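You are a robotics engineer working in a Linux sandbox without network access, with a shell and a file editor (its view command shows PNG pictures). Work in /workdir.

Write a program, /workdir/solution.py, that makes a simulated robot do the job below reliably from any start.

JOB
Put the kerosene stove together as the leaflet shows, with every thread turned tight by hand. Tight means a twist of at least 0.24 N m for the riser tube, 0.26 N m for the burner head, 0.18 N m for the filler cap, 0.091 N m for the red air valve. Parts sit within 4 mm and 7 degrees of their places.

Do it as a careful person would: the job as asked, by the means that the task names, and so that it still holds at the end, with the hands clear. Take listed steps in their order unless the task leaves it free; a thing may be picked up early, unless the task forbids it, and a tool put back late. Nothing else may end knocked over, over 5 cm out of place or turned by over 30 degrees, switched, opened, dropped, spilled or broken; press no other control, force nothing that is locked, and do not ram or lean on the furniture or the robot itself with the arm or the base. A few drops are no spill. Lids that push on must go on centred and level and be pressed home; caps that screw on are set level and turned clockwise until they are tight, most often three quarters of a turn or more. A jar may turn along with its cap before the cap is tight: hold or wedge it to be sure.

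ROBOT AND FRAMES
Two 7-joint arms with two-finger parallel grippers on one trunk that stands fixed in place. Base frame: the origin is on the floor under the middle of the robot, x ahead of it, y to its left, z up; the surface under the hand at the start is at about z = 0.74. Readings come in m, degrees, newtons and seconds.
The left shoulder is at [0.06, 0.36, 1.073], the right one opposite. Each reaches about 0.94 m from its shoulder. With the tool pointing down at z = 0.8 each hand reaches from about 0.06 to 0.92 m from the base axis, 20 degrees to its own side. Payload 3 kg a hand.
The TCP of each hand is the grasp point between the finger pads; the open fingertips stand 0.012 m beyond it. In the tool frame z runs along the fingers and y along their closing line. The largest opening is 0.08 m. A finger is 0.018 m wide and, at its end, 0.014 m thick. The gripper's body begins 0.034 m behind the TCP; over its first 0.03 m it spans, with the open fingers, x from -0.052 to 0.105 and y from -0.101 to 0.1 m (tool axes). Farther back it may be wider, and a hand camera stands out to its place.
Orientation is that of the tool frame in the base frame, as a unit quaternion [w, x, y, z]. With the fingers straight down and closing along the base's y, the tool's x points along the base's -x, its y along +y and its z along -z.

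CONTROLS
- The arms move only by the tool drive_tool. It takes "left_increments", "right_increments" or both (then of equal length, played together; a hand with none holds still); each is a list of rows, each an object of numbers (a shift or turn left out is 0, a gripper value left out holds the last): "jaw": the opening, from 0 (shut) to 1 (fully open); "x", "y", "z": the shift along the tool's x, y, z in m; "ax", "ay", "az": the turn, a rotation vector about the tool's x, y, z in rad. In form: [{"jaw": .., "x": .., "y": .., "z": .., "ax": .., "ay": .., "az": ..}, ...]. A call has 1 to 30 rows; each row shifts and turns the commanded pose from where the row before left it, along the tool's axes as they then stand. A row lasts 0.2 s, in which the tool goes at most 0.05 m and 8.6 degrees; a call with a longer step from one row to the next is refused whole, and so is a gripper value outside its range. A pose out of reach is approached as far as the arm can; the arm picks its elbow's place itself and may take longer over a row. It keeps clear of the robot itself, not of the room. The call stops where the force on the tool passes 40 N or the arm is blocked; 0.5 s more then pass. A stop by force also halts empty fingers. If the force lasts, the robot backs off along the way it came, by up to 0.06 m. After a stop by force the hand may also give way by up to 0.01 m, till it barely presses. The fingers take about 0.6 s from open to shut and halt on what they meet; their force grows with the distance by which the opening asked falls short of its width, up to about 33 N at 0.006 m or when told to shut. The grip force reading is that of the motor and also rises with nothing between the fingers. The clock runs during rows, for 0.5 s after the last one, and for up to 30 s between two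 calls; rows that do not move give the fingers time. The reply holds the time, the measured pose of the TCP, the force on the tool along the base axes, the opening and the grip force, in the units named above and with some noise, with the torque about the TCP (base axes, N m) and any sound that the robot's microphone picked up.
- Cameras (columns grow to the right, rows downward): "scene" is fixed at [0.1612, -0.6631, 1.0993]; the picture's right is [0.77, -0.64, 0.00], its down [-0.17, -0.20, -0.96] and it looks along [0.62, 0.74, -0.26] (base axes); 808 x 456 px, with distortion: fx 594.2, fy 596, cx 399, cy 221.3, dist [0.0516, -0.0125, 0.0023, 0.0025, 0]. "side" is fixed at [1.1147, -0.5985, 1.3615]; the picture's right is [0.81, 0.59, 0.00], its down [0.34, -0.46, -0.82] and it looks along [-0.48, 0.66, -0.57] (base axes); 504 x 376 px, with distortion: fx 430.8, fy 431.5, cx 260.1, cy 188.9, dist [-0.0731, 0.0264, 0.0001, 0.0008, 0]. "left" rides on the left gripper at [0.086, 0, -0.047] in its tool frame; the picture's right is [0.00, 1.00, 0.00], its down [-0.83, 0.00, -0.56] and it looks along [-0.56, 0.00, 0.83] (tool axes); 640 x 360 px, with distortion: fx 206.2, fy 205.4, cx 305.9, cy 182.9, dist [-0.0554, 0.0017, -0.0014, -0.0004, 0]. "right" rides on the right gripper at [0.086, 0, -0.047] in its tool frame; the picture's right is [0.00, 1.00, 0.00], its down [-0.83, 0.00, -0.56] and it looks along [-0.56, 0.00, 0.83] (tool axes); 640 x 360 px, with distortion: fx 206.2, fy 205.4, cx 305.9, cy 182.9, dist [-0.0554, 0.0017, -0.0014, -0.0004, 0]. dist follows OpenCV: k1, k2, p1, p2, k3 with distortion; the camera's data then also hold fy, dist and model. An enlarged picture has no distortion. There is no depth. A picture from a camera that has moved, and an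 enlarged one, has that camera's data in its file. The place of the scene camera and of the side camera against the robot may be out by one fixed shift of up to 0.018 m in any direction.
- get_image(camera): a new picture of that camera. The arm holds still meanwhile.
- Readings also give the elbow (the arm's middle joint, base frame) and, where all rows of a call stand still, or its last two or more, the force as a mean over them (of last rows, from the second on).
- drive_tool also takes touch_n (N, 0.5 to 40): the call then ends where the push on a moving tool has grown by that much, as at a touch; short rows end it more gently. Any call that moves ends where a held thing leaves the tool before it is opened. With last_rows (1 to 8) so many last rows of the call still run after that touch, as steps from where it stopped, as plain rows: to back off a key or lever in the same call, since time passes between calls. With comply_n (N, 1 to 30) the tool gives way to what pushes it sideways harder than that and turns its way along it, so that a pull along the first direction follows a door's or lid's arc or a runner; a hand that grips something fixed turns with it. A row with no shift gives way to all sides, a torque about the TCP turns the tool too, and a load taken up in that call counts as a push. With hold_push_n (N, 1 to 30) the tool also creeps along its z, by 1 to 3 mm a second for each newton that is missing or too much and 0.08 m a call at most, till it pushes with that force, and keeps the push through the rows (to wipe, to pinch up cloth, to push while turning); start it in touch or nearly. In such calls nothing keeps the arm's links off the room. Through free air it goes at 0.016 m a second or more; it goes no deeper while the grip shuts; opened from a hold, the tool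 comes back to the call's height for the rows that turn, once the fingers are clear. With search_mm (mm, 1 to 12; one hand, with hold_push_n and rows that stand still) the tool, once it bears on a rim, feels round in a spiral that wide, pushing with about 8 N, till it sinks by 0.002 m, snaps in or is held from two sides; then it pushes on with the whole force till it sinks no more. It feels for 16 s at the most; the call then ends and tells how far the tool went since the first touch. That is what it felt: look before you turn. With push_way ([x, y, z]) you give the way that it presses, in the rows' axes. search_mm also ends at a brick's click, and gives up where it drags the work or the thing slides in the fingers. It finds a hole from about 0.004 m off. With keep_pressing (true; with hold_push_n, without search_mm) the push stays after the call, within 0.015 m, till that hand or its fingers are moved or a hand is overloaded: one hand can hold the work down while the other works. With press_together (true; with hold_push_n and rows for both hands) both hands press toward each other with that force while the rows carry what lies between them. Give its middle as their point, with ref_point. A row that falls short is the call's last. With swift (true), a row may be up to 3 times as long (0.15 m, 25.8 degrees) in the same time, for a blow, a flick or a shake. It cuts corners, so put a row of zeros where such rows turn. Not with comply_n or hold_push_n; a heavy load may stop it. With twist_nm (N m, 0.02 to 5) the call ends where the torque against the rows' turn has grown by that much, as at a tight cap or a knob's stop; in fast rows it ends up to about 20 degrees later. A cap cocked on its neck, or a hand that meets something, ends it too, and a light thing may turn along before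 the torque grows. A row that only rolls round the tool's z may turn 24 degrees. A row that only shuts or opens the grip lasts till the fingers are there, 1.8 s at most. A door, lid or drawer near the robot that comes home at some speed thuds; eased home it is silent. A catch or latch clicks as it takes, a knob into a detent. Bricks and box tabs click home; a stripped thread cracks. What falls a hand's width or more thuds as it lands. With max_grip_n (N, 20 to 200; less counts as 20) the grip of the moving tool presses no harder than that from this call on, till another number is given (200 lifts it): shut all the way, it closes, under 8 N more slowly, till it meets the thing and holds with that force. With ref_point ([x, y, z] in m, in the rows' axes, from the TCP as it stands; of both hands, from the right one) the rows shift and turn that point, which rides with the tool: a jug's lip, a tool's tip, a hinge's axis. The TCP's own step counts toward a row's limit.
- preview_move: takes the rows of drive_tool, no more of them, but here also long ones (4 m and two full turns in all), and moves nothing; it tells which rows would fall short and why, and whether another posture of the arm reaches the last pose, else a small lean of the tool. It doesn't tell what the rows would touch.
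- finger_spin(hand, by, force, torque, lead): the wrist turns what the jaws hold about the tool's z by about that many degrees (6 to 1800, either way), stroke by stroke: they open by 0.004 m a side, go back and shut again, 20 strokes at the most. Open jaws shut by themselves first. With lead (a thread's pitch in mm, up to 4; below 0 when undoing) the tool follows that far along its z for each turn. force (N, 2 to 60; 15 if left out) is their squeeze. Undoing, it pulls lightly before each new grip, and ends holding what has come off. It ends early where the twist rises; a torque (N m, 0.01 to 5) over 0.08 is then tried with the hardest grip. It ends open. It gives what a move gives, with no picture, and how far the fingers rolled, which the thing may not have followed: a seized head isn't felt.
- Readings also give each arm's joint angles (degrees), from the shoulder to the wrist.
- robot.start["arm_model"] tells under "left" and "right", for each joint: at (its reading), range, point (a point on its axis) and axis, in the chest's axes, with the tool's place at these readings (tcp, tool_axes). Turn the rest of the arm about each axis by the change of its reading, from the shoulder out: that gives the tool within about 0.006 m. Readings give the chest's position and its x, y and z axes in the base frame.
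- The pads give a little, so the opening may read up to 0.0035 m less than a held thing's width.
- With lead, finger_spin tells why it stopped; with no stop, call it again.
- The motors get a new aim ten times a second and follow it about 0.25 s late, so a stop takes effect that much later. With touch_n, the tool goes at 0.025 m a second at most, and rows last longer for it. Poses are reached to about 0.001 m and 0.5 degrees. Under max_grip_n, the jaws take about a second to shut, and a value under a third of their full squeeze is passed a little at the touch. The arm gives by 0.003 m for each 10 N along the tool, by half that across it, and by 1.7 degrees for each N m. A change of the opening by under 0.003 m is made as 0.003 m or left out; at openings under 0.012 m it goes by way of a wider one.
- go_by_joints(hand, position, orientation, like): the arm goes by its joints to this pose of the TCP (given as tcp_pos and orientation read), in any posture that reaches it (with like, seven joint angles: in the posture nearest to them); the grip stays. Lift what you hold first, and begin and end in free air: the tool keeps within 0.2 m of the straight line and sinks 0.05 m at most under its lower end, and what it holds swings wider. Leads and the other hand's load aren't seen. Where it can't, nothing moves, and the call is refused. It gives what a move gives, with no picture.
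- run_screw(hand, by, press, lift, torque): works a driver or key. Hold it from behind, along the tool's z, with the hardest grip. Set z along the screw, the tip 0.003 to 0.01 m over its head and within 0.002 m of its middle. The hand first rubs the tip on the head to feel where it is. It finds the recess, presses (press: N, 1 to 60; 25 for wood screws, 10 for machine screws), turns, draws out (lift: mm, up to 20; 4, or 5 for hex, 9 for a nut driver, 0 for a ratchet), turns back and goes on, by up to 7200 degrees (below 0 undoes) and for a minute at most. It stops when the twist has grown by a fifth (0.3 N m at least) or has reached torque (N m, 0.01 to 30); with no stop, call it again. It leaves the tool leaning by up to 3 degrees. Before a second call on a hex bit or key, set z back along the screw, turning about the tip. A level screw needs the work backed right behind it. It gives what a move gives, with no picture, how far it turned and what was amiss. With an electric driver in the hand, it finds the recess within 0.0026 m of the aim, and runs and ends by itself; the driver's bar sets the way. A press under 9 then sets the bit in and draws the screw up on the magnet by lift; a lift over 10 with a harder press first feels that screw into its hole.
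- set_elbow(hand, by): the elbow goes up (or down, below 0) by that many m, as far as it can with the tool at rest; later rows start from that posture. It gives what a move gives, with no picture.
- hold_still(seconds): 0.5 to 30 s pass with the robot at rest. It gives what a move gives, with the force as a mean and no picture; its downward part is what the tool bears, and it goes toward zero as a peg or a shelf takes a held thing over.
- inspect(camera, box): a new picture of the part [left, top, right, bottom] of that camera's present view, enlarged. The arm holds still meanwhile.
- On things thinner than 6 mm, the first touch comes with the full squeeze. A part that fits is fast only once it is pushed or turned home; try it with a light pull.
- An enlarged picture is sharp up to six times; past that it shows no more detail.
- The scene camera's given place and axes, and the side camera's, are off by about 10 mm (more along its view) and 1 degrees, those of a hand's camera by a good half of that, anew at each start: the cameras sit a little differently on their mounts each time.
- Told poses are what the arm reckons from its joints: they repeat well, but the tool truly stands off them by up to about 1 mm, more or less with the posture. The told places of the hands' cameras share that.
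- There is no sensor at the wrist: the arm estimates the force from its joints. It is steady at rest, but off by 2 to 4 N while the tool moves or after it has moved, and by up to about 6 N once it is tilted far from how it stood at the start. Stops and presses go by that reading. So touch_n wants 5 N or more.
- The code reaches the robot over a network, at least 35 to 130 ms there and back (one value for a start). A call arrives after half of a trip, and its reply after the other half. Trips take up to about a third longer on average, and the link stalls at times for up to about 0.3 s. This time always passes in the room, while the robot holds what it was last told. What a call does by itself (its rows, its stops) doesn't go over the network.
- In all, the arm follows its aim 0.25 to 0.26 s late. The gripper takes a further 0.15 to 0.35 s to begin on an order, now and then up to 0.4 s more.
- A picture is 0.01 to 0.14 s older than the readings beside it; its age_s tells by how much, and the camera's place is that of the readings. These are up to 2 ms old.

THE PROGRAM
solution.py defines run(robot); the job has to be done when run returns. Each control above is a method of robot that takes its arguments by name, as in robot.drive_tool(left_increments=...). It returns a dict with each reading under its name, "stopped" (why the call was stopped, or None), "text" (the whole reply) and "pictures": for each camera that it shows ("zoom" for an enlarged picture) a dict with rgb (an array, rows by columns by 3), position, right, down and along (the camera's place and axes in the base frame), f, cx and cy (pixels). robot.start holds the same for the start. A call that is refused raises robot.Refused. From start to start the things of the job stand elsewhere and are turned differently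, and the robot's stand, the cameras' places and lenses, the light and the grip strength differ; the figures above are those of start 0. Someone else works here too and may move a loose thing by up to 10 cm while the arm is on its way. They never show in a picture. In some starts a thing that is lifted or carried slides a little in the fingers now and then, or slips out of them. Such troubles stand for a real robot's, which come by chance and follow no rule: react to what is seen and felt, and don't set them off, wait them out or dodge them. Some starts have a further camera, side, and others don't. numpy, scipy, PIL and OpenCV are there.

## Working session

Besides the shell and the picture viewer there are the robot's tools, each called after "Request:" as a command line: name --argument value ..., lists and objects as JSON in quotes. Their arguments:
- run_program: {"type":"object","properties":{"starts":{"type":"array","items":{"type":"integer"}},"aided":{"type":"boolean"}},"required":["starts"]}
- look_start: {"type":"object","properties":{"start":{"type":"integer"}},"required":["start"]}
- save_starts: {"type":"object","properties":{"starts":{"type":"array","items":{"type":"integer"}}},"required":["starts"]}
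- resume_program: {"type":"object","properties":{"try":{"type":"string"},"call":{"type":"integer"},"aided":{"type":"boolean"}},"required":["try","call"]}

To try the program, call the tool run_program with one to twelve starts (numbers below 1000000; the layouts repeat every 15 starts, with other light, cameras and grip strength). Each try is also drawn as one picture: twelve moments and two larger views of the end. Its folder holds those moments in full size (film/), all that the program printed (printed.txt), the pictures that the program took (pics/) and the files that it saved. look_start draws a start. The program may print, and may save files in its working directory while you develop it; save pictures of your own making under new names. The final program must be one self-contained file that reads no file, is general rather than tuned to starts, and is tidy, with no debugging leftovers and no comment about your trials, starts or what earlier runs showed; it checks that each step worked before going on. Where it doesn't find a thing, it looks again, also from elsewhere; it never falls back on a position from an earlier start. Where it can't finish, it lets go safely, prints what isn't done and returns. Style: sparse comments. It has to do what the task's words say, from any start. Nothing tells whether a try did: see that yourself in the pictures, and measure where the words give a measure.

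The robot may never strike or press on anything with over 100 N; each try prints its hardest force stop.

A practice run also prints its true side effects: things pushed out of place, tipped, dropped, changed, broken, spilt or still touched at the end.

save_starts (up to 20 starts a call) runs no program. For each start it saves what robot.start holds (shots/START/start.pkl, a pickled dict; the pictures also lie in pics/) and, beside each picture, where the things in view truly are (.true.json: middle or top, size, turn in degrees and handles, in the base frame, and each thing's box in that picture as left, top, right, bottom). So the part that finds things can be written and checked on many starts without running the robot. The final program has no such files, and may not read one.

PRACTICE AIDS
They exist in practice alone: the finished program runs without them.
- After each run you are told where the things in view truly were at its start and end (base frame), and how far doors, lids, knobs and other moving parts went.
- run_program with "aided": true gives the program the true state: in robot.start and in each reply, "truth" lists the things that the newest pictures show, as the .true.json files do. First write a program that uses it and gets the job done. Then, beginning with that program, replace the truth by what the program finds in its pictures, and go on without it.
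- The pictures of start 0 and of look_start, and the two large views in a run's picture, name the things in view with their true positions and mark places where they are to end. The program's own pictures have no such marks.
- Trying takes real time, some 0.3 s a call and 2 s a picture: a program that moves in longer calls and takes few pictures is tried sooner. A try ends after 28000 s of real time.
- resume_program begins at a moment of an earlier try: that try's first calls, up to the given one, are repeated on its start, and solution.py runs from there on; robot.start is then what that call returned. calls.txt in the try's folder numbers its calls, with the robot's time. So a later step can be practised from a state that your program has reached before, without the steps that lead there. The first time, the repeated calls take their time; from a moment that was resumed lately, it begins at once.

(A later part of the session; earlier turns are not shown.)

```bash
cd /workdir && cat src/a_geom.py src/b_models.py
```

```text
"""Assembles the kerosene stove in the order of its leaflet.

Every part has a 3-D model. The hand cameras are calibrated on the fingers, parts are found by
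colour and measured by fitting their models to the edges in enlarged pictures. Grasps and paths
are chosen with a model of the arms and of the things on the table.
"""
import collections
import functools
import itertools

import cv2
import numpy as np
from scipy.spatial import ConvexHull, cKDTree
from scipy.spatial.transform import Rotation

MM = 1e-3
DEG = np.pi / 180
EX, EY, EZ = np.eye(3)
EYE = np.eye(4)


# ---------------------------------------------------------------- poses

def norm(v):
    return np.linalg.norm(v, axis=-1)


def unit(v):
    v = np.asarray(v, float)
    return v / np.maximum(norm(v), 1e-12)[..., None]


def rot(vector):
    return cv2.Rodrigues(np.asarray(vector, float))[0]


def rotvec(R):
    return Rotation.from_matrix(R).as_rotvec()


def pose(p=(0, 0, 0), R=None):
    T = np.eye(4)
    T[:3, 3] = p
    if R is not None:
        T[:3, :3] = R
    return T


def inv(T):
    return pose(-T[:3, :3].T @ T[:3, 3], T[:3, :3].T)


def apply(T, points):
    return np.asarray(points) @ T[:3, :3].T + T[:3, 3]


def shifted(T, by):
    return pose(T[:3, 3] + by, T[:3, :3])


def turned(T, vector, about):
    R = rot(vector)
    return pose(about + R @ (T[:3, 3] - about), R @ T[:3, :3])


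def spin(angle):
    return pose(R=rot(EZ * angle))


def lift(z):
    return pose(EZ * z)


def angle_between(a, b):
    return np.arctan2(norm(np.cross(a, b)), np.dot(a, b))


def swing(a, b):
    """The least rotation that takes direction a to b, as a vector."""
    axis = np.cross(a, b)
    if norm(axis) < 1e-9:
        axis = np.cross(a, [0.36, 0.48, 0.8])
    return unit(axis) * angle_between(a, b)


def heading(v):
    return np.arctan2(v[1], v[0])


def bearing(angle):
    return np.array([np.cos(angle), np.sin(angle), 0.0])


def wrap(angle, period=2 * np.pi):
    return (angle + period / 2) % period - period / 2


# ---------------------------------------------------------------- shapes

class Lathe:
    """Solid of revolution. The profile (r, z in mm) runs outward, up and inward again."""

    def __init__(self, paint, profile, T=EYE):
        self.paint, self.T = paint, T
        self.a = np.array(profile, float) * MM
        self.b = np.roll(self.a, -1, 0)
        step = self.b - self.a
        self.length = norm(step)
        self.n = unit(step[:, ::-1] * [1, -1])
        self.real = self.a[:, 0] + self.b[:, 0] > 0
        z = self.a[:, 1]
        self.centre = apply(T, EZ * (z.min() + z.max()) / 2)
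        self.radius = np.hypot(self.a[:, 0].max(), np.ptp(z) / 2)
        self.corners = apply(T, np.concatenate([revolve(self.a, np.full(len(z), k * np.pi / 2)) for k in range(4)]))

    def edges(self, eye, step):
        """Points, tangents and outward directions of the creases and outlines that face the eye."""
        eye = apply(inv(self.T), eye)
        count = np.where(self.a[:, 0] > 0, np.clip(self.a[:, 0] * 2 * np.pi / step, 12, 160), 0).astype(int)
        i = np.repeat(np.arange(len(count)), count)
        phi = np.concatenate([np.arange(n) * 2 * np.pi / max(n, 1) for n in count])
        points, before, after = (revolve(v, phi) for v in (self.a[i], self.n[i - 1], self.n[i]))
        front = [((eye - points) * n).sum(1) > 0 for n in (before, after)]
        sharp = (before * after).sum(1) < np.cos(24 * DEG)
        keep = (front[0] != front[1]) | (front[0] & sharp)
        rims = points, revolve(np.array([[1.0, 0.0]]), phi + np.pi / 2), unit(before + after), keep

        j = np.flatnonzero(self.real & (np.abs(self.n[:, 0]) > 0.05))
        count = np.clip(np.round(self.length[j] / step), 1, 60).astype(int)
        along = np.concatenate([(np.arange(n) + 0.5) / n for n in count])[:, None]
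        j = np.repeat(j, count)
        a, n, d = self.a[j], self.n[j], (self.b - self.a)[j]
        cos = (n[:, 0] * a[:, 0] - n[:, 1] * (eye[2] - a[:, 1])) / (n[:, 0] * max(norm(eye[:2]), 1e-9))
        sides = []
        for sign in (-1, 1):
            phi = heading(eye) + sign * np.arccos(np.clip(cos, -1, 1))
            sides.append((revolve(a + along * d, phi), unit(revolve(d, phi)), revolve(n, phi), np.abs(cos) < 1))
        points, tangents, outward, keep = map(np.concatenate, zip(rims, *sides))
        R = self.T[:3, :3]
        return apply(self.T, points), tangents @ R.T, outward @ R.T, keep

    def hit(self, origins, rays):
        """Distance along each ray to the surface, infinite where it misses."""
        o, d = apply(inv(self.T), origins), rays @ self.T[:3, :3]
        a, span = self.a[self.real], (self.b - self.a)[self.real]
        dz = np.where(np.abs(span[:, 1]) < 2e-6, 2e-6, span[:, 1])
        slope, z = span[:, 0] / dz, o[:, 2:] - a[:, 1]
        r, dr = a[:, 0] + slope * z, slope * d[:, 2:]
        A = (d[:, :2] ** 2).sum(1)[:, None] - dr ** 2
        B = (o[:, :2] * d[:, :2]).sum(1)[:, None] - r * dr
        C = (o[:, :2] ** 2).sum(1)[:, None] - r ** 2
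        best = np.full(len(o), np.inf)
        with np.errstate(all='ignore'):
            root = np.sqrt(B * B - A * C)
            for t in ((-B - root) / A, (-B + root) / A):
                part = (z + t * d[:, 2:]) / dz
                best = np.minimum(best, np.where((t > 0) & (part >= 0) & (part <= 1), t, np.inf).min(1))
        return best

    def cloud(self, step):
        out = []
        for a, b, length in zip(self.a[self.real], self.b[self.real], self.length[self.real]):
            for p in np.linspace(a, b, int(length / step) + 1, endpoint=False):
                out.append(revolve(p[None], np.linspace(0, 2 * np.pi, int(p[0] * 2 * np.pi / step) + 4)[:-1]))
        return apply(self.T, np.concatenate(out))


def revolve(rz, phi):
    return np.stack([rz[:, 0] * np.cos(phi), rz[:, 0] * np.sin(phi), rz[:, 1] + 0 * phi], 1)


class Convex:
    """Convex solid round some corners (mm)."""

    def __init__(self, paint, corners, T=EYE):
        self.paint = paint
        self.corners = apply(T, np.array(corners, float) * MM)
        self.hull = ConvexHull(self.corners)
        self.planes = self.hull.equations
        self.creases = sorted((*sorted(np.delete(self.hull.simplices[i], k)), i, j)
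                              for i, row in enumerate(self.hull.neighbors) for k, j in enumerate(row)
                              if i < j and self.planes[i, :3] @ self.planes[j, :3] < 0.99)
        self.centre = self.corners.mean(0)
        self.radius = norm(self.corners - self.centre).max()

    def edges(self, eye, step):
        p, q, i, j = np.array(self.creases).T
        count = np.clip(np.round(norm(self.corners[q] - self.corners[p]) / step), 1, 60).astype(int)
        along = np.concatenate([(np.arange(n) + 0.5) / n for n in count])[:, None]
        p, q, i, j = (np.repeat(v, count) for v in (p, q, i, j))
        d = self.corners[q] - self.corners[p]
        front = self.planes[:, :3] @ eye + self.planes[:, 3] > 0
        return self.corners[p] + along * d, unit(d), unit(self.planes[i, :3] + self.planes[j, :3]), front[i] | front[j]

    def hit(self, origins, rays):
        rate, height = rays @ self.planes[:, :3].T, origins @ self.planes[:, :3].T + self.planes[:, 3]
        t = -height / np.where(np.abs(rate) < 1e-12, 1e-12, rate)
        enter, leave = np.where(rate < 0, t, -np.inf).max(1), np.where(rate >= 0, t, np.inf).min(1)
        return np.where((enter < leave) & (leave > 0), np.maximum(enter, 0), np.inf)

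    def cloud(self, step):
        out = []
        for triangle in self.corners[self.hull.simplices]:
            n = int(norm(triangle - np.roll(triangle, 1, 0)).max() / step) + 1
            out.append(np.array([(i, j, n - i - j) for i in range(n + 1) for j in range(n + 1 - i)]) / n @ triangle)
        return thin(np.concatenate(out), step * 0.7)


def block(paint, xs, ys, zs, T=EYE):
    return Convex(paint, list(itertools.product(xs, ys, zs)), T)


def thin(points, step):
    return points[np.unique(np.round(points / step).astype(int), axis=0, return_index=True)[1]]


class Model:
    """A rigid thing. Its origin is the middle of its foot and its z is its axis. `folds` is 0 for a round thing."""

    def __init__(self, *solids, folds=0):
        self.solids, self.folds = solids, folds
        self.corners = np.concatenate([s.corners for s in solids])
        self.low, self.high = self.corners.min(0), self.corners.max(0)
        self.centre = (self.low + self.high) / 2 * ([1, 1, 1] if folds == 1 else EZ)
        self.radius = norm(self.corners - self.centre).max()

    def edges(self, eye, step):
        return map(np.concatenate, zip(*(s.edges(eye, step) for s in self.solids)))

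    def hit(self, origins, rays):
        """For each ray the distance to the model and the number of the solid that it meets."""
        origins = np.broadcast_to(origins, rays.shape)
        distance, which = np.full(len(rays), np.inf), np.full(len(rays), -1)
        some = np.flatnonzero(norm(np.cross(self.centre - origins, rays)) < 1.1 * self.radius)
        for k, solid in enumerate(self.solids if len(some) else ()):
            near = some[norm(np.cross(solid.centre - origins[some], rays[some])) < solid.radius]
            if len(near):
                t = solid.hit(origins[near], rays[near])
                closer = t < distance[near]
                distance[near[closer]], which[near[closer]] = t[closer], k
        return distance, which

    def cloud(self):
        step = float(np.clip(self.radius / 20, 2.5 * MM, 9 * MM))
        return thin(np.concatenate([s.cloud(step) for s in self.solids]), 0.7 * step)

    def rests(self):
        """The poses in which it can lie on a level top, upright first."""
        hull, weight, out = ConvexHull(self.corners[:, 1:]), self.cloud.mean(0)[1:], [EYE]
        for ends, (ny, nz, offset) in zip(hull.points[hull.simplices], hull.equations):
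            along = (ends - weight) @ [nz, -ny]
            if ny < 1e-6 and nz > -0.9 and np.ptp(along) > 0.3 * self.radius and along.min() < 2 * MM and along.max() > -2 * MM:
                out.append(pose(-offset * EZ, rot(EX * np.arccos(np.clip(-nz, -1, 1)))))
        return out


# ---------------------------------------------------------------- the stove and the hand (mm)

TABLE = 0.74
SOCKETS = [pose(bearing(a * DEG) * 88.2 * MM) @ lift(75.6 * MM) for a in (30, 150, 270)]
NECK = pose(bearing(210 * DEG) * 54.2 * MM) @ lift(100.7 * MM)
PUMP = spin(330 * DEG) @ pose([83.4 * MM, 0, 111.1 * MM], rot(EY * 40 * DEG))
BOSS = lift(88.8 * MM)


def mouth(outer, inner, depth):
    return [(outer, -0.6), (outer - 0.6, 0), (inner, 0), (inner, -depth), (0, -depth)]


def capped(radius, height, bevel):
    return [(radius, height - bevel), (radius - bevel, height)]


TANK = Model(
    Lathe('brass', [(0, 14), (75, 14), (77.7, 14.7), (79.3, 16.4), (79.9, 19), (79.9, 58.2), (79.2, 60.9), (77.4, 63.2),
                    (74.9, 64.9), (68, 69), (60, 72.8), (45, 76.6), (30, 79.6), (13, 81.3), (0, 81.5)]),
    Lathe('brass', [(0, -10), (14, -10), (14, 0), (4.55, 0), *capped(4.55, 10.9, 0.9), (0, 10.9)], BOSS),
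    Lathe('brass', [(0, -35), (11.45, -35), *mouth(11.45, 7.66, 22)], NECK),
    Lathe('brass', [(0, -60), (10.4, -60), *mouth(10.4, 7.25, 38)], PUMP),
    *(Lathe('brass', [(0, -75.6), (9.6, -75.6), (9.6, -71.6), (8.45, -66.6), *mouth(8.45, 4.72, 28)], T) for T in SOCKETS),
    folds=1)
STRAINER = Model(
    Lathe('black', [(0, 0), (7.05, 0), (7.05, 14), (0, 14)]),
    Lathe('grey', [(0, 14), (10.5, 14), (10.5, 23), (7.5, 23), (7.5, 22.9), (0, 22.9)]))
FILLER_CAP = Model(
    Lathe('brass', [(12, 0), (16.35, 0), *capped(16.35, 24, 1.5), (2.35, 24), *capped(2.35, 32, 0.7), (0, 32), (0, 20), (12, 20)]))
VALVE = Model(
    Lathe('red', [(2.8, 0), (5.8, 0), (5.8, 9), (2.8, 9)]),
    *(Convex('red', [(x, y, z) for y in (-1.75, 1.75) for x, z in ((4, 0.4), (13.8, 8.8), (13.9, 13), (9.1, 15.7), (4, 6.6))],
             spin(a)) for a in (0, np.pi)),
    folds=2)
PLUNGER = Model(
    Lathe('brown', [(0, 0), (5.3, 0), (6.85, 1.5), (6.85, 32), (0, 32)]),
    Lathe('brass', [(0, 32), (12, 32), (12, 40.1), (2.45, 40.1), (2.45, 50), (0, 50)]),
    Lathe('black', [(0, 50), (6.5, 50), (9.45, 52.2), (9.45, 61.8), (7, 65.1), (0, 65.1)]))
RISER = Model(
    Lathe('brass', [(5.1, 0), (12.2, 0), (12.9, 0.7), (12.9, 14.4), (12.3, 14.8), (12.9, 15.2), (12.9, 26.2), (3.9, 26.2),
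                    *capped(3.9, 41.2, 1), (0, 41.2), (0, 14), (5.1, 14)]))
SPIRIT_CUP = Model(Lathe('copper', [(4.6, 0), (25.1, 0), (25.1, 12), (22.5, 12), (22.5, 2.9), (4.6, 2.9)]))
BURNER = Model(
    Lathe('brown', [(4.5, 0), (9.3, 0), (9.3, 30), (29.1, 30), (29.1, 33), (23.55, 33), *capped(23.55, 44, 1.5), (15.5, 44),
                    *capped(15.5, 50, 1.5), (0, 50), (0, 14), (4.5, 14)]),
    Lathe('brass', [(0, 50), (6.1, 50), *capped(6.1, 60, 1.2), (0, 60)]))
INNER_CAP = Model(Lathe('steel', [(6.8, 0), (10.5, 0), *capped(10.5, 15.1, 1.5), (0, 15.1), (0, 12), (6.8, 12)]))
OUTER_CAP = Model(Lathe('black', [(16.3, 0), (19.7, 0), *capped(19.7, 27, 1.55), (0, 27), (0, 24), (16.3, 24)]))
WIND_GUARD = Model(Lathe('blue', [(25.2, 0), (28.7, 0), *capped(28.7, 33.9, 0.6), (25.2, 33.9)]))
LEG = Model(
    Lathe('steel', [(0, 0), (4.6, 0), (4.6, 146), (7.5, 149.8), (7.5, 153), (2.96, 153), (2.96, 158), (0.9, 162), (0, 162)]))
PAN_RING = Model(
    Lathe('black', [(60.1, 0), (78.1, 0), (78.1, 9.6), (60.1, 9.6)]),
    *(Lathe('black', [(4.3, 0), (12.9, 0), (12.9, 9.5), (4.3, 9.5)], pose(T[:3, 3] * [1, 1, 0])) for T in SOCKETS),
    *(block('black', (36.5, 76), (-2.9, 2.9), (2.3, 14.6), spin(a * DEG)) for a in (90, 210, 330)),
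    folds=3)
SLOTS = [pose([x * MM, 0, 7 * MM]) for x in (-100, -55, -10)]
BLOCK = Model(
    block('wood', (-125, 125), (-30, 30), (0, 26.5)),
    *(Lathe('black', [(0, 26.4), (r, 26.4), (r, 26.6), (0, 26.6)], pose(EX * x * MM)) for x, r in ((35, 7.5), (92, 10.3))),
    folds=1)
LEAFLET = Model(
    Convex('paper', [(x, y, z) for y in (-210, 210) for x, z in ((0, 1.5), (2, 0), (191, 265), (193, 263.5))]),
    Convex('paper', [(x, y, z) for y in (-145, 145) for x, z in ((8, 0), (185, 0), (185, 2), (8, 2))]),
    folds=1)


def fingers(opening):
    """Both fingers in the tool's frame."""
    sections = ([(8.76, -6.57, 0, 9.41), (8.76, 8.42, 0, 9.41), (7.63, 9.55, 0, 9.41)],
                [(8.79, -6.57, 9.41, 14.44), (8.79, 8.42, 9.41, 14.18), (7.66, 9.55, 9.41, 14.18)],
                [(8.87, -6.57, 7.71, 15.4), (10.69, -27, 19.48, 27.21)])
    return Model(*(Convex('black', [(s * x, y, z) for x, z, *ys in section for y in ys for s in (-1, 1)],
                          pose([0.92 * MM, 0, 0.2 * MM]) @ spin(a) @ pose(EY * opening / 2))
                   for section in sections for a in (0, np.pi)), folds=1)


# boxes round the hand, as x, y and z spans in the tool's frame
PALM = [((-23, 23), (-102, 102), (-60, -34)), ((-32, 32), (-104, 104), (-122, -60)), ((-53, -30), (-22, 22), (-83, -46))]
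CAMERA_AND_WRIST = [((72, 107), (-14, 14), (-84, -48)), ((20, 80), (-7, 7), (-104, -64)),
                    ((-72, 72), (-78, 78), (-162, -110)), ((-50, 50), (-50, 50), (-290, -160))]


def hand_boxes(opening):
    half = opening / 2 / MM
    finger = [((-9, 9), (half, half + 15), (-6, 12.5)), ((-10, 10), (half + 6, half + 21), (-17, -6)),
              ((-11, 11), (half + 12, half + 28), (-34, -17))]
    return np.array([*finger, *((x, (-y[1], -y[0]), z) for x, y, z in finger), *PALM, *CAMERA_AND_WRIST]) * MM


@functools.lru_cache(8)
def hand_in_view(opening):
    """What of the hand hides things from its own camera."""
    return Model(*fingers(opening).solids, *(block('grey', *b) for b in [*hand_boxes(opening)[[2, 5]] / MM, PALM[0]]))
```

```bash
cd /workdir && cat src/c_vision.py src/e_kin.py src/f_arm.py
```

```text
# ---------------------------------------------------------------- measuring in pictures

MOUNT = pose([0.086, 0, -0.047], np.array([EY, -unit([0.8275, 0, 0.5614]), unit([-0.5614, 0, 0.8275])]).T)
WAYS = 8

# hues as a line through (red, blue) tones, their spread, and the darkest and lightest tone; all relative to the table
PAINTS = {
    'table': ([(-0.05, 0), (0.06, 0)], 0.055, -1.1, 0.6),
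    'black': ([(0.14, 0.02), (0.33, 0.05)], 0.08, -3, -0.3),
    'grey': ([(0.22, 0), (0.35, 0.03)], 0.07, -0.45, 2),
    'steel': ([(0, 0), (0.35, 0.03), (0.25, -0.05), (0.6, -0.4)], 0.07, -1.0, 2),
    'blue': ([(-0.33, 0.27), (-0.1, 0.15), (-0.15, 0.3), (0.12, 0.19)], 0.07, -2, 1),
    'brass': ([(0.12, -0.35), (0.17, -0.7), (0.4, -0.65), (0.35, -0.3), (0.55, -0.8), (0.8, -1.6)], 0.11, -2, 2),
    'brown': ([(0.42, -0.24), (0.6, -0.4), (0.8, -0.65)], 0.1, -2, 0.3),
    'wood': ([(0.48, -0.27), (0.55, -0.4)], 0.08, -1.3, 0.5),
    'copper': ([(0.35, -0.12), (0.8, -0.36), (1.3, -0.8)], 0.11, -2, 2),
    'red': ([(0.65, 0.03), (1.0, -0.02), (1.45, -0.1)], 0.13, -2, 1),
    'paper': ([(0.25, 0.05), (0.35, -0.05), (0.45, -0.3)], 0.1, -0.5, 2),
}


class View:
    """A picture with its camera. `mount` is the true place of a hand camera on its tool."""

    def __init__(self, picture, mount=MOUNT):
        axes = Rotation.from_matrix(np.array([picture[k] for k in ('right', 'down', 'along')]).T).as_matrix()
        self.tool = pose(picture['position'], axes) @ inv(MOUNT)
        self.T = self.tool @ mount
        self.rgb = np.ascontiguousarray(picture['rgb'][..., :3])
        self.size = np.array(self.rgb.shape[1::-1])
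        self.f = np.array([picture['f'], picture.get('fy', picture['f'])], float)
        self.c = np.array([picture['cx'], picture['cy']], float)
        self.dist = np.array(picture.get('dist', np.zeros(5)), float)
        self.slopes = self.maps = None
        self.blinds = []  # the hand itself
        self.table_tone = np.zeros(3)

    @property
    def eye(self):
        return self.T[:3, 3]

    def project(self, points):
        return lens_project(apply(inv(self.T), points), self.f, self.c, self.dist)

    def rays(self, pixels):
        K = np.array([[self.f[0], 0, self.c[0]], [0, self.f[1], self.c[1]], [0, 0, 1]])
        flat = cv2.undistortPoints(np.asarray(pixels, float).reshape(-1, 1, 2), K, self.dist)[:, 0]
        return unit(np.c_[flat, np.ones(len(flat))]) @ self.T[:3, :3].T

    def on_level(self, pixels, z):
        rays = self.rays(pixels)
        return self.eye + rays * ((z - self.eye[2]) / np.minimum(rays[:, 2], -1e-3))[:, None]

    def inside(self, pixels, margin=3):
        return ((pixels > margin) & (pixels < self.size - 1 - margin)).all(-1)

    def pixel_size(self, point):
        return max(abs((point - self.eye) @ self.T[:3, 2]), 0.02) / self.f[0]

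    def tones(self):
        """Logarithms of the brightness, of red over green and of blue over green."""
        r, g, b = cv2.split(np.log(cv2.GaussianBlur(self.rgb.astype(np.float32), (0, 0), 0.8) + 6))
        return cv2.merge([(r + g + b) / 3, r - g, b - g])

    def likeness(self, paint):
        """From 0 to 1: how much each pixel looks like the paint."""
        hues, spread, darkest, lightest = PAINTS[paint]
        light, u, v = np.moveaxis(self.tones - self.table_tone.astype(np.float32), -1, 0)
        chart = np.full((400, 400), 255, np.uint8)
        cv2.polylines(chart, [np.int32(np.array(hues) * 100 + 200)], False, 0)
        chart = np.exp(-0.5 * (cv2.distanceTransform(chart, cv2.DIST_L2, 5) / (100 * spread)) ** 2)
        near = cv2.remap(chart, u * 100 + 200, v * 100 + 200, cv2.INTER_LINEAR, borderMode=cv2.BORDER_REPLICATE)
        return near * np.clip(1 + 4 * np.minimum(light - darkest, lightest - light), 0, 1)

    def gradients(self):
        if self.slopes is None:
            r, g, b = cv2.split((self.rgb.astype(np.float32) / 255) ** 0.75 * 255)
            planes = [cv2.GaussianBlur(p, (0, 0), s) for p, s in
                      (((r + g + b) / 3, 0.9), ((r - g) * 0.9, 1.3), ((r + g - 2 * b) * 0.4, 1.3))]
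            self.slopes = [cv2.Sobel(cv2.merge(planes), cv2.CV_32F, dx, 1 - dx, scale=1 / 8) for dx in (1, 0)]
            self.grain = max(0.8, 2.2 * float(np.percentile(norm(self.slopes[0][::3, ::3]), 40)))
        return self.slopes

    def strength(self, ridge):
        ridge = np.maximum(ridge, 0)
        return ridge / (ridge + self.grain)

    def edge_maps(self, blur):
        """For each direction a map of how near a sharp edge across it is, less the clutter round about."""
        if self.maps is None:
            gx, gy = self.gradients()
            self.maps = []
            for k in range(WAYS):
                c, s = np.float32(np.cos(k * np.pi / WAYS)), np.float32(np.sin(k * np.pi / WAYS))
                across, along = norm(gx * c + gy * s), norm(gy * c - gx * s)
                self.maps.append(self.strength(across - cv2.GaussianBlur(across, (0, 0), 3) - 0.7 * along - 0.2 * self.grain))
        near = [cv2.GaussianBlur(m, (0, 0), blur) for m in self.maps]
        return np.array([(m - 0.7 * cv2.GaussianBlur(m, (0, 0), 3 * blur + 2)) * blur for m in near])

    def crossings(self, pixels, normals, reach):
        """The three strongest edges along each normal: their offsets and strengths."""
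        s = np.arange(-reach - 5, reach + 5.1, 0.5)
        tangents = normals[:, ::-1] * [1, -1]
        slopes = [0, 0]
        for aside in (-1.5, 0, 1.5):
            at = ((pixels + aside * tangents)[:, None] + s[:, None] * normals[:, None]).astype(np.float32)
            for k, g in enumerate(self.gradients()):
                slopes[k] = slopes[k] + cv2.remap(g, at, None, cv2.INTER_LINEAR, borderMode=cv2.BORDER_REPLICATE) / 3
        across, along = (norm(slopes[0] * v[:, :1, None] + slopes[1] * v[:, 1:, None]) for v in (normals, tangents))
        ridge = across - cv2.GaussianBlur(across, (31, 1), 6, sigmaY=0.01)
        left, mid, right = ridge[:, :-2], ridge[:, 1:-1], ridge[:, 2:]
        peak = (mid > left) & (mid >= right) & (np.abs(s[1:-1]) <= reach)
        strength = peak * self.strength(mid - 0.5 * along[:, 1:-1] - 0.2 * self.grain)
        offset = s[1:-1] + 0.25 * (left - right) / np.minimum(left - 2 * mid + right, -1e-9) * peak
        best = np.argsort(-strength, 1)[:, :3]
        return np.take_along_axis(offset, best, 1), np.take_along_axis(strength, best, 1)


def lens_project(local, f, c, dist):
    depth = np.maximum(local[..., 2], 1e-3)
    x, y = local[..., 0] / depth, local[..., 1] / depth
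    if dist.any():
        r2 = np.minimum(x * x + y * y, 5.0)
        g = 1 + dist[0] * r2 + dist[1] * r2 ** 2
        x, y = (x * g + 2 * dist[2] * x * y + dist[3] * (r2 + 2 * x * x),
                y * g + dist[2] * (r2 + 2 * y * y) + 2 * dist[3] * x * y)
    return np.stack([x, y], -1) * f + c


def hidden(points, eye, things):
    rays = unit(eye - points)
    out = np.zeros(len(points), bool)
    for model, T in things:
        out |= model.hit(apply(inv(T), points), rays @ T[:3, :3])[0] < norm(eye - points)
    return out


def outline(view, model, T, others=(), spacing=5):
    """The model's visible edge points, with their pixels and their normals in the picture."""
    step = spacing * view.pixel_size(apply(T, model.centre))
    points, tangents, outward, keep = model.edges(apply(inv(T), view.eye), step)
    points, tangents, outward = apply(T, points[keep]), tangents[keep] @ T[:3, :3].T, outward[keep] @ T[:3, :3].T
    pixels = view.project(points)
    keep = view.inside(pixels)
    keep[keep] = ~hidden(points[keep] + 0.15 * MM * outward[keep], view.eye, [(model, T), *others, *view.blinds])
    points, pixels = points[keep], pixels[keep]
    along = unit(view.project(points + 0.1 * MM * tangents[keep]) - pixels)
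    return points, pixels, along[:, ::-1] * [1, -1]


def search(view, model, T, shifts, others=(), blur=2.0, maps=None):
    """How well the model's edges fit the picture at each of the shifts."""
    points, _, normals = outline(view, model, T, others)
    if len(points) < 10:
        return np.zeros(len(shifts))
    some = slice(None, None, len(points) // 250 + 1)
    way = np.round(np.arctan2(normals[some, 1], normals[some, 0]) * WAYS / np.pi).astype(int) % WAYS
    maps = view.edge_maps(blur) if maps is None else maps
    scores = []
    for part in np.array_split(shifts, len(shifts) // 2000 + 1):
        pixels = view.project(points[some] + part[:, None])
        u, v = np.moveaxis(np.clip(np.round(pixels), 0, view.size - 1).astype(int), -1, 0)
        scores.append((maps[way, v, u] * view.inside(pixels, 0)).mean(1))
    return np.concatenate(scores)


def grid(reach, step, axes=np.eye(3)):
    ticks = [np.arange(-int(r / step), int(r / step) + 1) * step for r in reach]
    return np.stack(np.meshgrid(*ticks, indexing='ij'), -1).reshape(-1, 3) @ axes.T


def refine(views, model, T, slack, others=(), axes=np.eye(3), prior=None, widths=(3, 2, 1.3, 1)):
    """Fits the pose to the edges. `slack`: how far it may shift along and turn about the axes, from the prior."""
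    prior = T if prior is None else prior
    about = apply(prior, model.centre)
    stiffness = np.diag(1 / np.asarray(slack, float) ** 2)
    quality = 0.0
    for width in widths:
        rows, centre = [], apply(T, model.centre)
        for view in views:
            points, pixels, normals = outline(view, model, T, others)
            if len(points) >= 10:
                grad = np.stack([((view.project(points + 1e-5 * a) - pixels) * normals).sum(1) / 1e-5 for a in np.eye(3)], 1)
                rows.append((np.c_[grad @ axes, np.cross(points - centre, grad) @ axes],
                             *view.crossings(pixels, normals, 3 * width + 1)))
        if not rows:
            return T, 0.0
        J, offsets, strengths = map(np.concatenate, zip(*rows))
        drift = np.r_[(centre - about) @ axes, rotvec(T[:3, :3] @ prior[:3, :3].T) @ axes]
        x = np.zeros(6)
        for _ in range(5):
            like = strengths * np.exp(-0.5 * ((offsets - (J @ x)[:, None]) / width) ** 2)
            like /= like.sum(1, keepdims=True) + 0.25
            weight = min(1.0, 120 * len(rows) / len(J)) / width ** 2
            x = np.linalg.solve(weight * (J.T * like.sum(1)) @ J + stiffness,
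                                weight * J.T @ (like * offsets).sum(1) - stiffness @ drift)
        quality = (strengths * np.exp(-0.5 * ((offsets - (J @ x)[:, None]) / 1.2) ** 2)).max(1).mean()
        T = shifted(turned(T, axes @ x[3:], centre), axes @ x[:3])
    return T, float(quality)


def locate(views, model, guesses, reach, slack, others=(), axes=np.eye(3), tries=3):
    """Searches round the guessed poses, then refines the best matches."""
    size = min(v.pixel_size(apply(guesses[0], model.centre)) for v in views)
    cells = np.prod([2 * r / size for r in reach if r > 0]) ** (1 / np.count_nonzero(reach))
    blur = float(np.clip(cells / (70 if np.count_nonzero(reach) < 3 else 22), 1.5, 6))
    shifts = grid(reach, blur * size, axes)
    maps = [v.edge_maps(blur) for v in views]
    found = []
    for guess in guesses:
        scores = sum(search(v, model, guess, shifts, others, maps=m) for v, m in zip(views, maps))
        for _ in range(tries):
            k = scores.argmax()
            found.append((scores[k], shifted(guess, shifts[k])))
            scores[norm(shifts - shifts[k]) < 3.5 * blur * size] = -1
    found.sort(key=lambda f: -f[0])
    widths = (max(2.5, 1.3 * blur), 2, 1.3, 1)
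    return max((refine(views, model, T, slack, others, axes, widths=widths) for _, T in found[:tries]), key=lambda f: f[1])


def sample(view, model, T, count=250):
    """Evenly spread points of the model as the camera sees it, their paints and the pixels that each stands for."""
    corners = view.project(apply(T, list(itertools.product(*zip(model.low, model.high)))))
    low, high = np.clip([corners.min(0), corners.max(0)], -view.size, 2 * view.size)
    step = max(np.sqrt(np.prod(high - low) / (3 * count)), 0.5)
    pixels = np.mgrid[low[0]:high[0] + step:step, low[1]:high[1] + step:step].reshape(2, -1).T
    rays = view.rays(pixels)
    distance, which = model.hit(apply(inv(T), view.eye), rays @ T[:3, :3])
    on = which >= 0
    return view.eye + rays[on] * distance[on, None], np.array([s.paint for s in model.solids])[which[on]], step ** 2


def lookup(view, image, points, outside=0.0):
    pixels = view.project(points)
    u, v = np.moveaxis(np.clip(np.round(pixels), 0, view.size - 1).astype(int), -1, 0)
    return np.where(view.inside(pixels, 0), image[v, u], outside)


def covered(view, things, step=3):
    """Mask of the pixels in which one of the things is."""
    pixels = np.mgrid[step // 2:view.size[1]:step, step // 2:view.size[0]:step][::-1].transpose(1, 2, 0)
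    rays = view.rays(pixels)
    mask = np.zeros(len(rays), np.uint8)
    for model, T in things:
        mask[np.isfinite(model.hit(apply(inv(T), view.eye), rays @ T[:3, :3])[0])] = 1
    return cv2.resize(mask.reshape(pixels.shape[:2]), tuple(view.size), interpolation=cv2.INTER_NEAREST)


def grown(mask, pixels):
    return cv2.dilate(np.uint8(mask), cv2.getStructuringElement(cv2.MORPH_ELLIPSE, (2 * int(pixels) + 1,) * 2)) > 0


def colour_fit(view, model, T, others=()):
    """The share of the model that is in view, and how well the colours there agree with it."""
    points, paints, _ = sample(view, model, T)
    seen = view.inside(view.project(points)) & ~hidden(points, view.eye, [*others, *view.blinds])
    if seen.sum() < 5:
        return 0.0, 0.0
    agree = sum(lookup(view, view.likeness(p), points[seen & (paints == p)]).sum() for p in set(paints[seen]))
    return seen.mean(), agree / seen.sum()


# ---------------------------------------------------------------- the arm's kinematics

DOWN = np.diag([-1.0, 1.0, -1.0])
EASY_POSTURE = np.array([0, 35, 0, 90, 0, 60, -45]) * DEG
POSTURE_WEIGHT = np.array([0.0, 0.0, 1.0, 0.0, 0.5, 0.0, 0.0])


def aimed(yaw, pitch=0.0):
    """Tool axes, fingers down. The camera faces `yaw`; a positive pitch leans the fingers that way."""
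    return rot(EZ * yaw) @ DOWN @ rot(-EY * pitch)


class Chain:
    """The joints of one arm. All methods take many postures at once."""

    def __init__(self, told, chest):
        self.zero = np.array(told['at']) * DEG
        self.points = apply(chest, told['point'])
        self.axes = unit(told['axis']) @ chest[:3, :3].T
        self.tool = chest @ pose(told['tcp'], Rotation.from_matrix(np.array(told['tool_axes']).T).as_matrix())
        self.low, self.high = np.array(told['range']).T * DEG + np.array([[4 * DEG], [-4 * DEG]])
        self.low[[3, 5]] = np.maximum(self.low[[3, 5]], [29 * DEG, 12 * DEG])  # stay off the stretched elbow and wrist
        self.shoulder = self.points[1]

    def forward(self, q):
        """Tool poses, and the points and axes of the joints."""
        R, p = np.tile(np.eye(3), (len(q), 1, 1)), np.zeros((len(q), 3))
        points, axes = [], []
        for k, (point, axis) in enumerate(zip(self.points, self.axes)):
            points.append(p + R @ point)
            axes.append(R @ axis)
            K, a = np.cross(np.eye(3), axis), (q[:, k] - self.zero[k])[:, None, None]
            R = R @ (np.eye(3) + np.sin(a) * K + (1 - np.cos(a)) * (K @ K))
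            p = points[-1] - R @ point
        T = np.tile(EYE, (len(q), 1, 1))
        T[:, :3, :3], T[:, :3, 3] = R, p
        return T @ self.tool, np.stack(points, 1), np.stack(axes, 1)

    def follow(self, goals, q, rounds=25, ease=0.0):
        """Postures near q that reach the goals, and whether they do."""
        q = np.array(q)
        for k in range(rounds + 1):
            T, points, axes = self.forward(q)
            miss = np.c_[goals[:, :3, 3] - T[:, :3, 3], 0.3 * rotvec(goals[:, :3, :3] @ T[:, :3, :3].transpose(0, 2, 1))]
            if k == rounds or (not ease and np.abs(miss).max() < 0.05 * MM):
                return q, norm(miss) < 0.7 * MM
            J = np.concatenate([np.cross(axes, T[:, None, :3, 3] - points), 0.3 * axes], 2)
            miss *= np.minimum(1, 0.1 / np.maximum(norm(miss), 1e-9))[:, None]
            crowded = np.maximum(self.low + 0.3 - q, 0) - np.maximum(q - self.high + 0.3, 0)
            wish = (POSTURE_WEIGHT * (EASY_POSTURE - q) + 6 * crowded) * ease * (k < rounds - 8)
            free = np.ones_like(q)
            for _ in range(2):
                Jf = J * free[..., None]
                rest = miss - np.einsum('nji,nj->ni', Jf, wish)
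                push = np.linalg.solve(Jf.transpose(0, 2, 1) @ Jf + 1e-4 * np.eye(6), rest[..., None])
                step = (Jf @ push)[..., 0] + wish * free
                free = free * ~(((q <= self.low) & (step < 0)) | ((q >= self.high) & (step > 0)))
            q = np.clip(q + step * np.minimum(1, 0.35 / np.maximum(np.abs(step).max(1), 1e-9))[:, None], self.low, self.high)

    def solve(self, goals):
        """Easy postures for the goals, and whether they reach them."""
        goals = np.asarray(goals)
        q = np.tile(EASY_POSTURE, (len(goals), 1))
        wrist = goals[:, :3, 3] - 0.2 * goals[:, :3, 2] - self.shoulder
        ahead = self.forward(q[:1])[0][0, :3, 3] - self.shoulder
        q[:, 0] += np.sign(self.axes[0, 2]) * wrap(heading(wrist.T) - heading(ahead))
        T, _, axes = self.forward(q)
        twist = Rotation.from_matrix(T[:, :3, :3].transpose(0, 2, 1) @ goals[:, :3, :3]).as_quat()
        q[:, 6] += wrap(2 * np.arctan2(twist[:, 2], twist[:, 3])) * np.sign(axes[0, 6] @ T[0, :3, 2])
        return self.follow(goals, np.clip(q, self.low, self.high), 32, 0.15)

    def strain(self, q):
        """Zero for a comfortable posture, about one at a joint's end."""
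        slack = np.minimum(q - self.low, self.high - q)
        return (np.maximum(1 - slack / (22 * DEG), 0) ** 2).sum(-1)


# ---------------------------------------------------------------- driving one arm

FULL_OPENING = 0.08


class Mishap(Exception):
    """A step did not go as planned and has to be thought out again."""


def steps(start, goal, length, turn=7 * DEG, about=None):
    """Rows from start to goal. The point `about` (tool frame) goes straight."""
    about = np.zeros(3) if about is None else about
    w = rotvec(start[:3, :3].T @ goal[:3, :3])
    a, b = apply(start, about), apply(goal, about)
    count = int(max((norm(b - a) + norm(np.cross(w, about))) / length, norm(w) / turn)) + 1
    path = [pose(a + (b - a) * s, start[:3, :3] @ rot(w * s)) @ pose(-about) for s in np.linspace(0, 1, count + 1)]
    return [dict(zip(('x', 'y', 'z', 'ax', 'ay', 'az'), map(float, [*(inv(p) @ q)[:3, 3], *w / count])))
            for p, q in zip(path, path[1:])]


def pause(count):
    return [{'x': 0.0}] * count


class Arm:
    def __init__(self, robot, readings, side):
        self.robot, self.readings, self.side = robot, readings, side
        chest = pose(readings['chest position'], np.array(readings['chest axes']).T)
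        self.chain = Chain(readings['arm_model'][side], chest)
        self.lens = readings['pictures'][side]
        self.mount, self.still = MOUNT, False
        self.table_tone = np.array([4.6, -0.29, -0.03])
        self.offset = np.zeros(3)  # from the told place of the tool to the one that its pictures give

    def call(self, control, **arguments):
        reply = getattr(self.robot, control)(**arguments)
        self.readings.update(reply)
        self.still = control in ('get_image', 'inspect')
        return reply

    def read(self, name):
        return np.array(self.readings[f'{self.side}_{name}'], float)

    @property
    def T(self):
        return pose(self.read('tcp_pos') + self.offset, Rotation.from_quat(np.roll(self.read('orientation'), -1)).as_matrix())

    @property
    def q(self):
        return self.read('joint angles') * DEG

    @property
    def opening(self):
        return float(self.read('opening'))

    def drive(self, rows, **options):
        """Plays the rows; returns why they were stopped, if they were."""
        for k in range(0, len(rows), 30):
            stopped = self.call('drive_tool', **{f'{self.side}_increments': rows[k:k + 30]}, **options)['stopped']
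            if stopped:
                return stopped
        return None

    def move(self, goal, length=0.03, about=None, wait=0, **options):
        return self.drive(steps(self.T, goal, length, about=about) + pause(wait), **options)

    def rest(self):
        if not self.still:
            self.drive(pause(3))

    def settle(self, goal, tolerance=0.3 * MM, about=np.zeros(3)):
        """Corrects the pose until the point `about` is where it should be."""
        for _ in range(4):
            if norm(apply(self.T, about) - apply(goal, about)) < tolerance and norm(rotvec(self.T[:3, :3].T @ goal[:3, :3])) < DEG:
                break
            self.move(goal, 0.01, about, wait=2)

    def go(self, goal, q):
        quaternion = np.roll(Rotation.from_matrix(goal[:3, :3]).as_quat(), 1)
        return self.call('go_by_joints', hand=self.side, position=(goal[:3, 3] - self.offset).tolist(),
                         orientation=quaternion.tolist(), like=(q / DEG).tolist())['stopped']

    def jaw(self, opening, **options):
        self.drive([{'jaw': float(np.clip(opening / FULL_OPENING, 0, 1))}], **options)

    def picture(self, points=None, margin=0.0):
        """The whole view, or the part of it round the points."""
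        if points is None:
            return self.view(self.call('get_image', camera=self.side)['pictures'][self.side])
        whole = View(self.lens, self.mount)
        whole.T = self.T @ self.mount
        pixels = np.clip(whole.project(points), 0, whole.size)
        span = np.ptp(pixels, axis=0) + 2 * margin / whole.pixel_size(np.mean(points, 0))
        size = whole.size * np.clip((span / whole.size).max(), 1 / 6, 1)
        corner = np.clip((pixels.min(0) + pixels.max(0) - size) / 2, 0, whole.size - size)
        box = [*map(float, corner), *map(float, corner + size)]
        return self.view(self.call('inspect', camera=self.side, box=box)['pictures']['zoom'])

    def view(self, picture):
        view = View(picture, self.mount)
        self.offset = view.tool[:3, 3] - self.read('tcp_pos')
        view.blinds = [(hand_in_view(round(self.opening, 4)), view.tool)]
        if 'dist' in picture and np.any(picture['dist']):
            teal = (view.tones[..., 1] < -0.16) & (np.abs(view.tones[..., 2] + 0.03) < 0.15)
            if teal.mean() > 0.08:
                self.table_tone = np.median(view.tones[teal], 0)
        view.table_tone = self.table_tone
        return view

    def calibrate(self):
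        """Finds how the camera sits on the hand, from pictures of the fingers."""
        for opening, reach, sides in ((0.04, 12 * MM, [0]), (FULL_OPENING, 2 * MM, [-1, 1])):
            self.jaw(opening)
            self.drive(pause(2))
            model = fingers(opening)
            views = [self.picture(apply(self.T, model.cloud[model.cloud[:, 1] * s >= 0]), reach + 2 * MM) for s in sides]
            for view in views:
                view.T, view.blinds = self.mount, []
            F, quality = locate(views, model, [EYE], np.array([1, 1, 2]) * reach, [reach] * 3 + [1.2 * DEG] * 3,
                                axes=MOUNT[:3, :3], tries=5)
            self.mount = inv(F) @ self.mount
        return quality > 0.33
```

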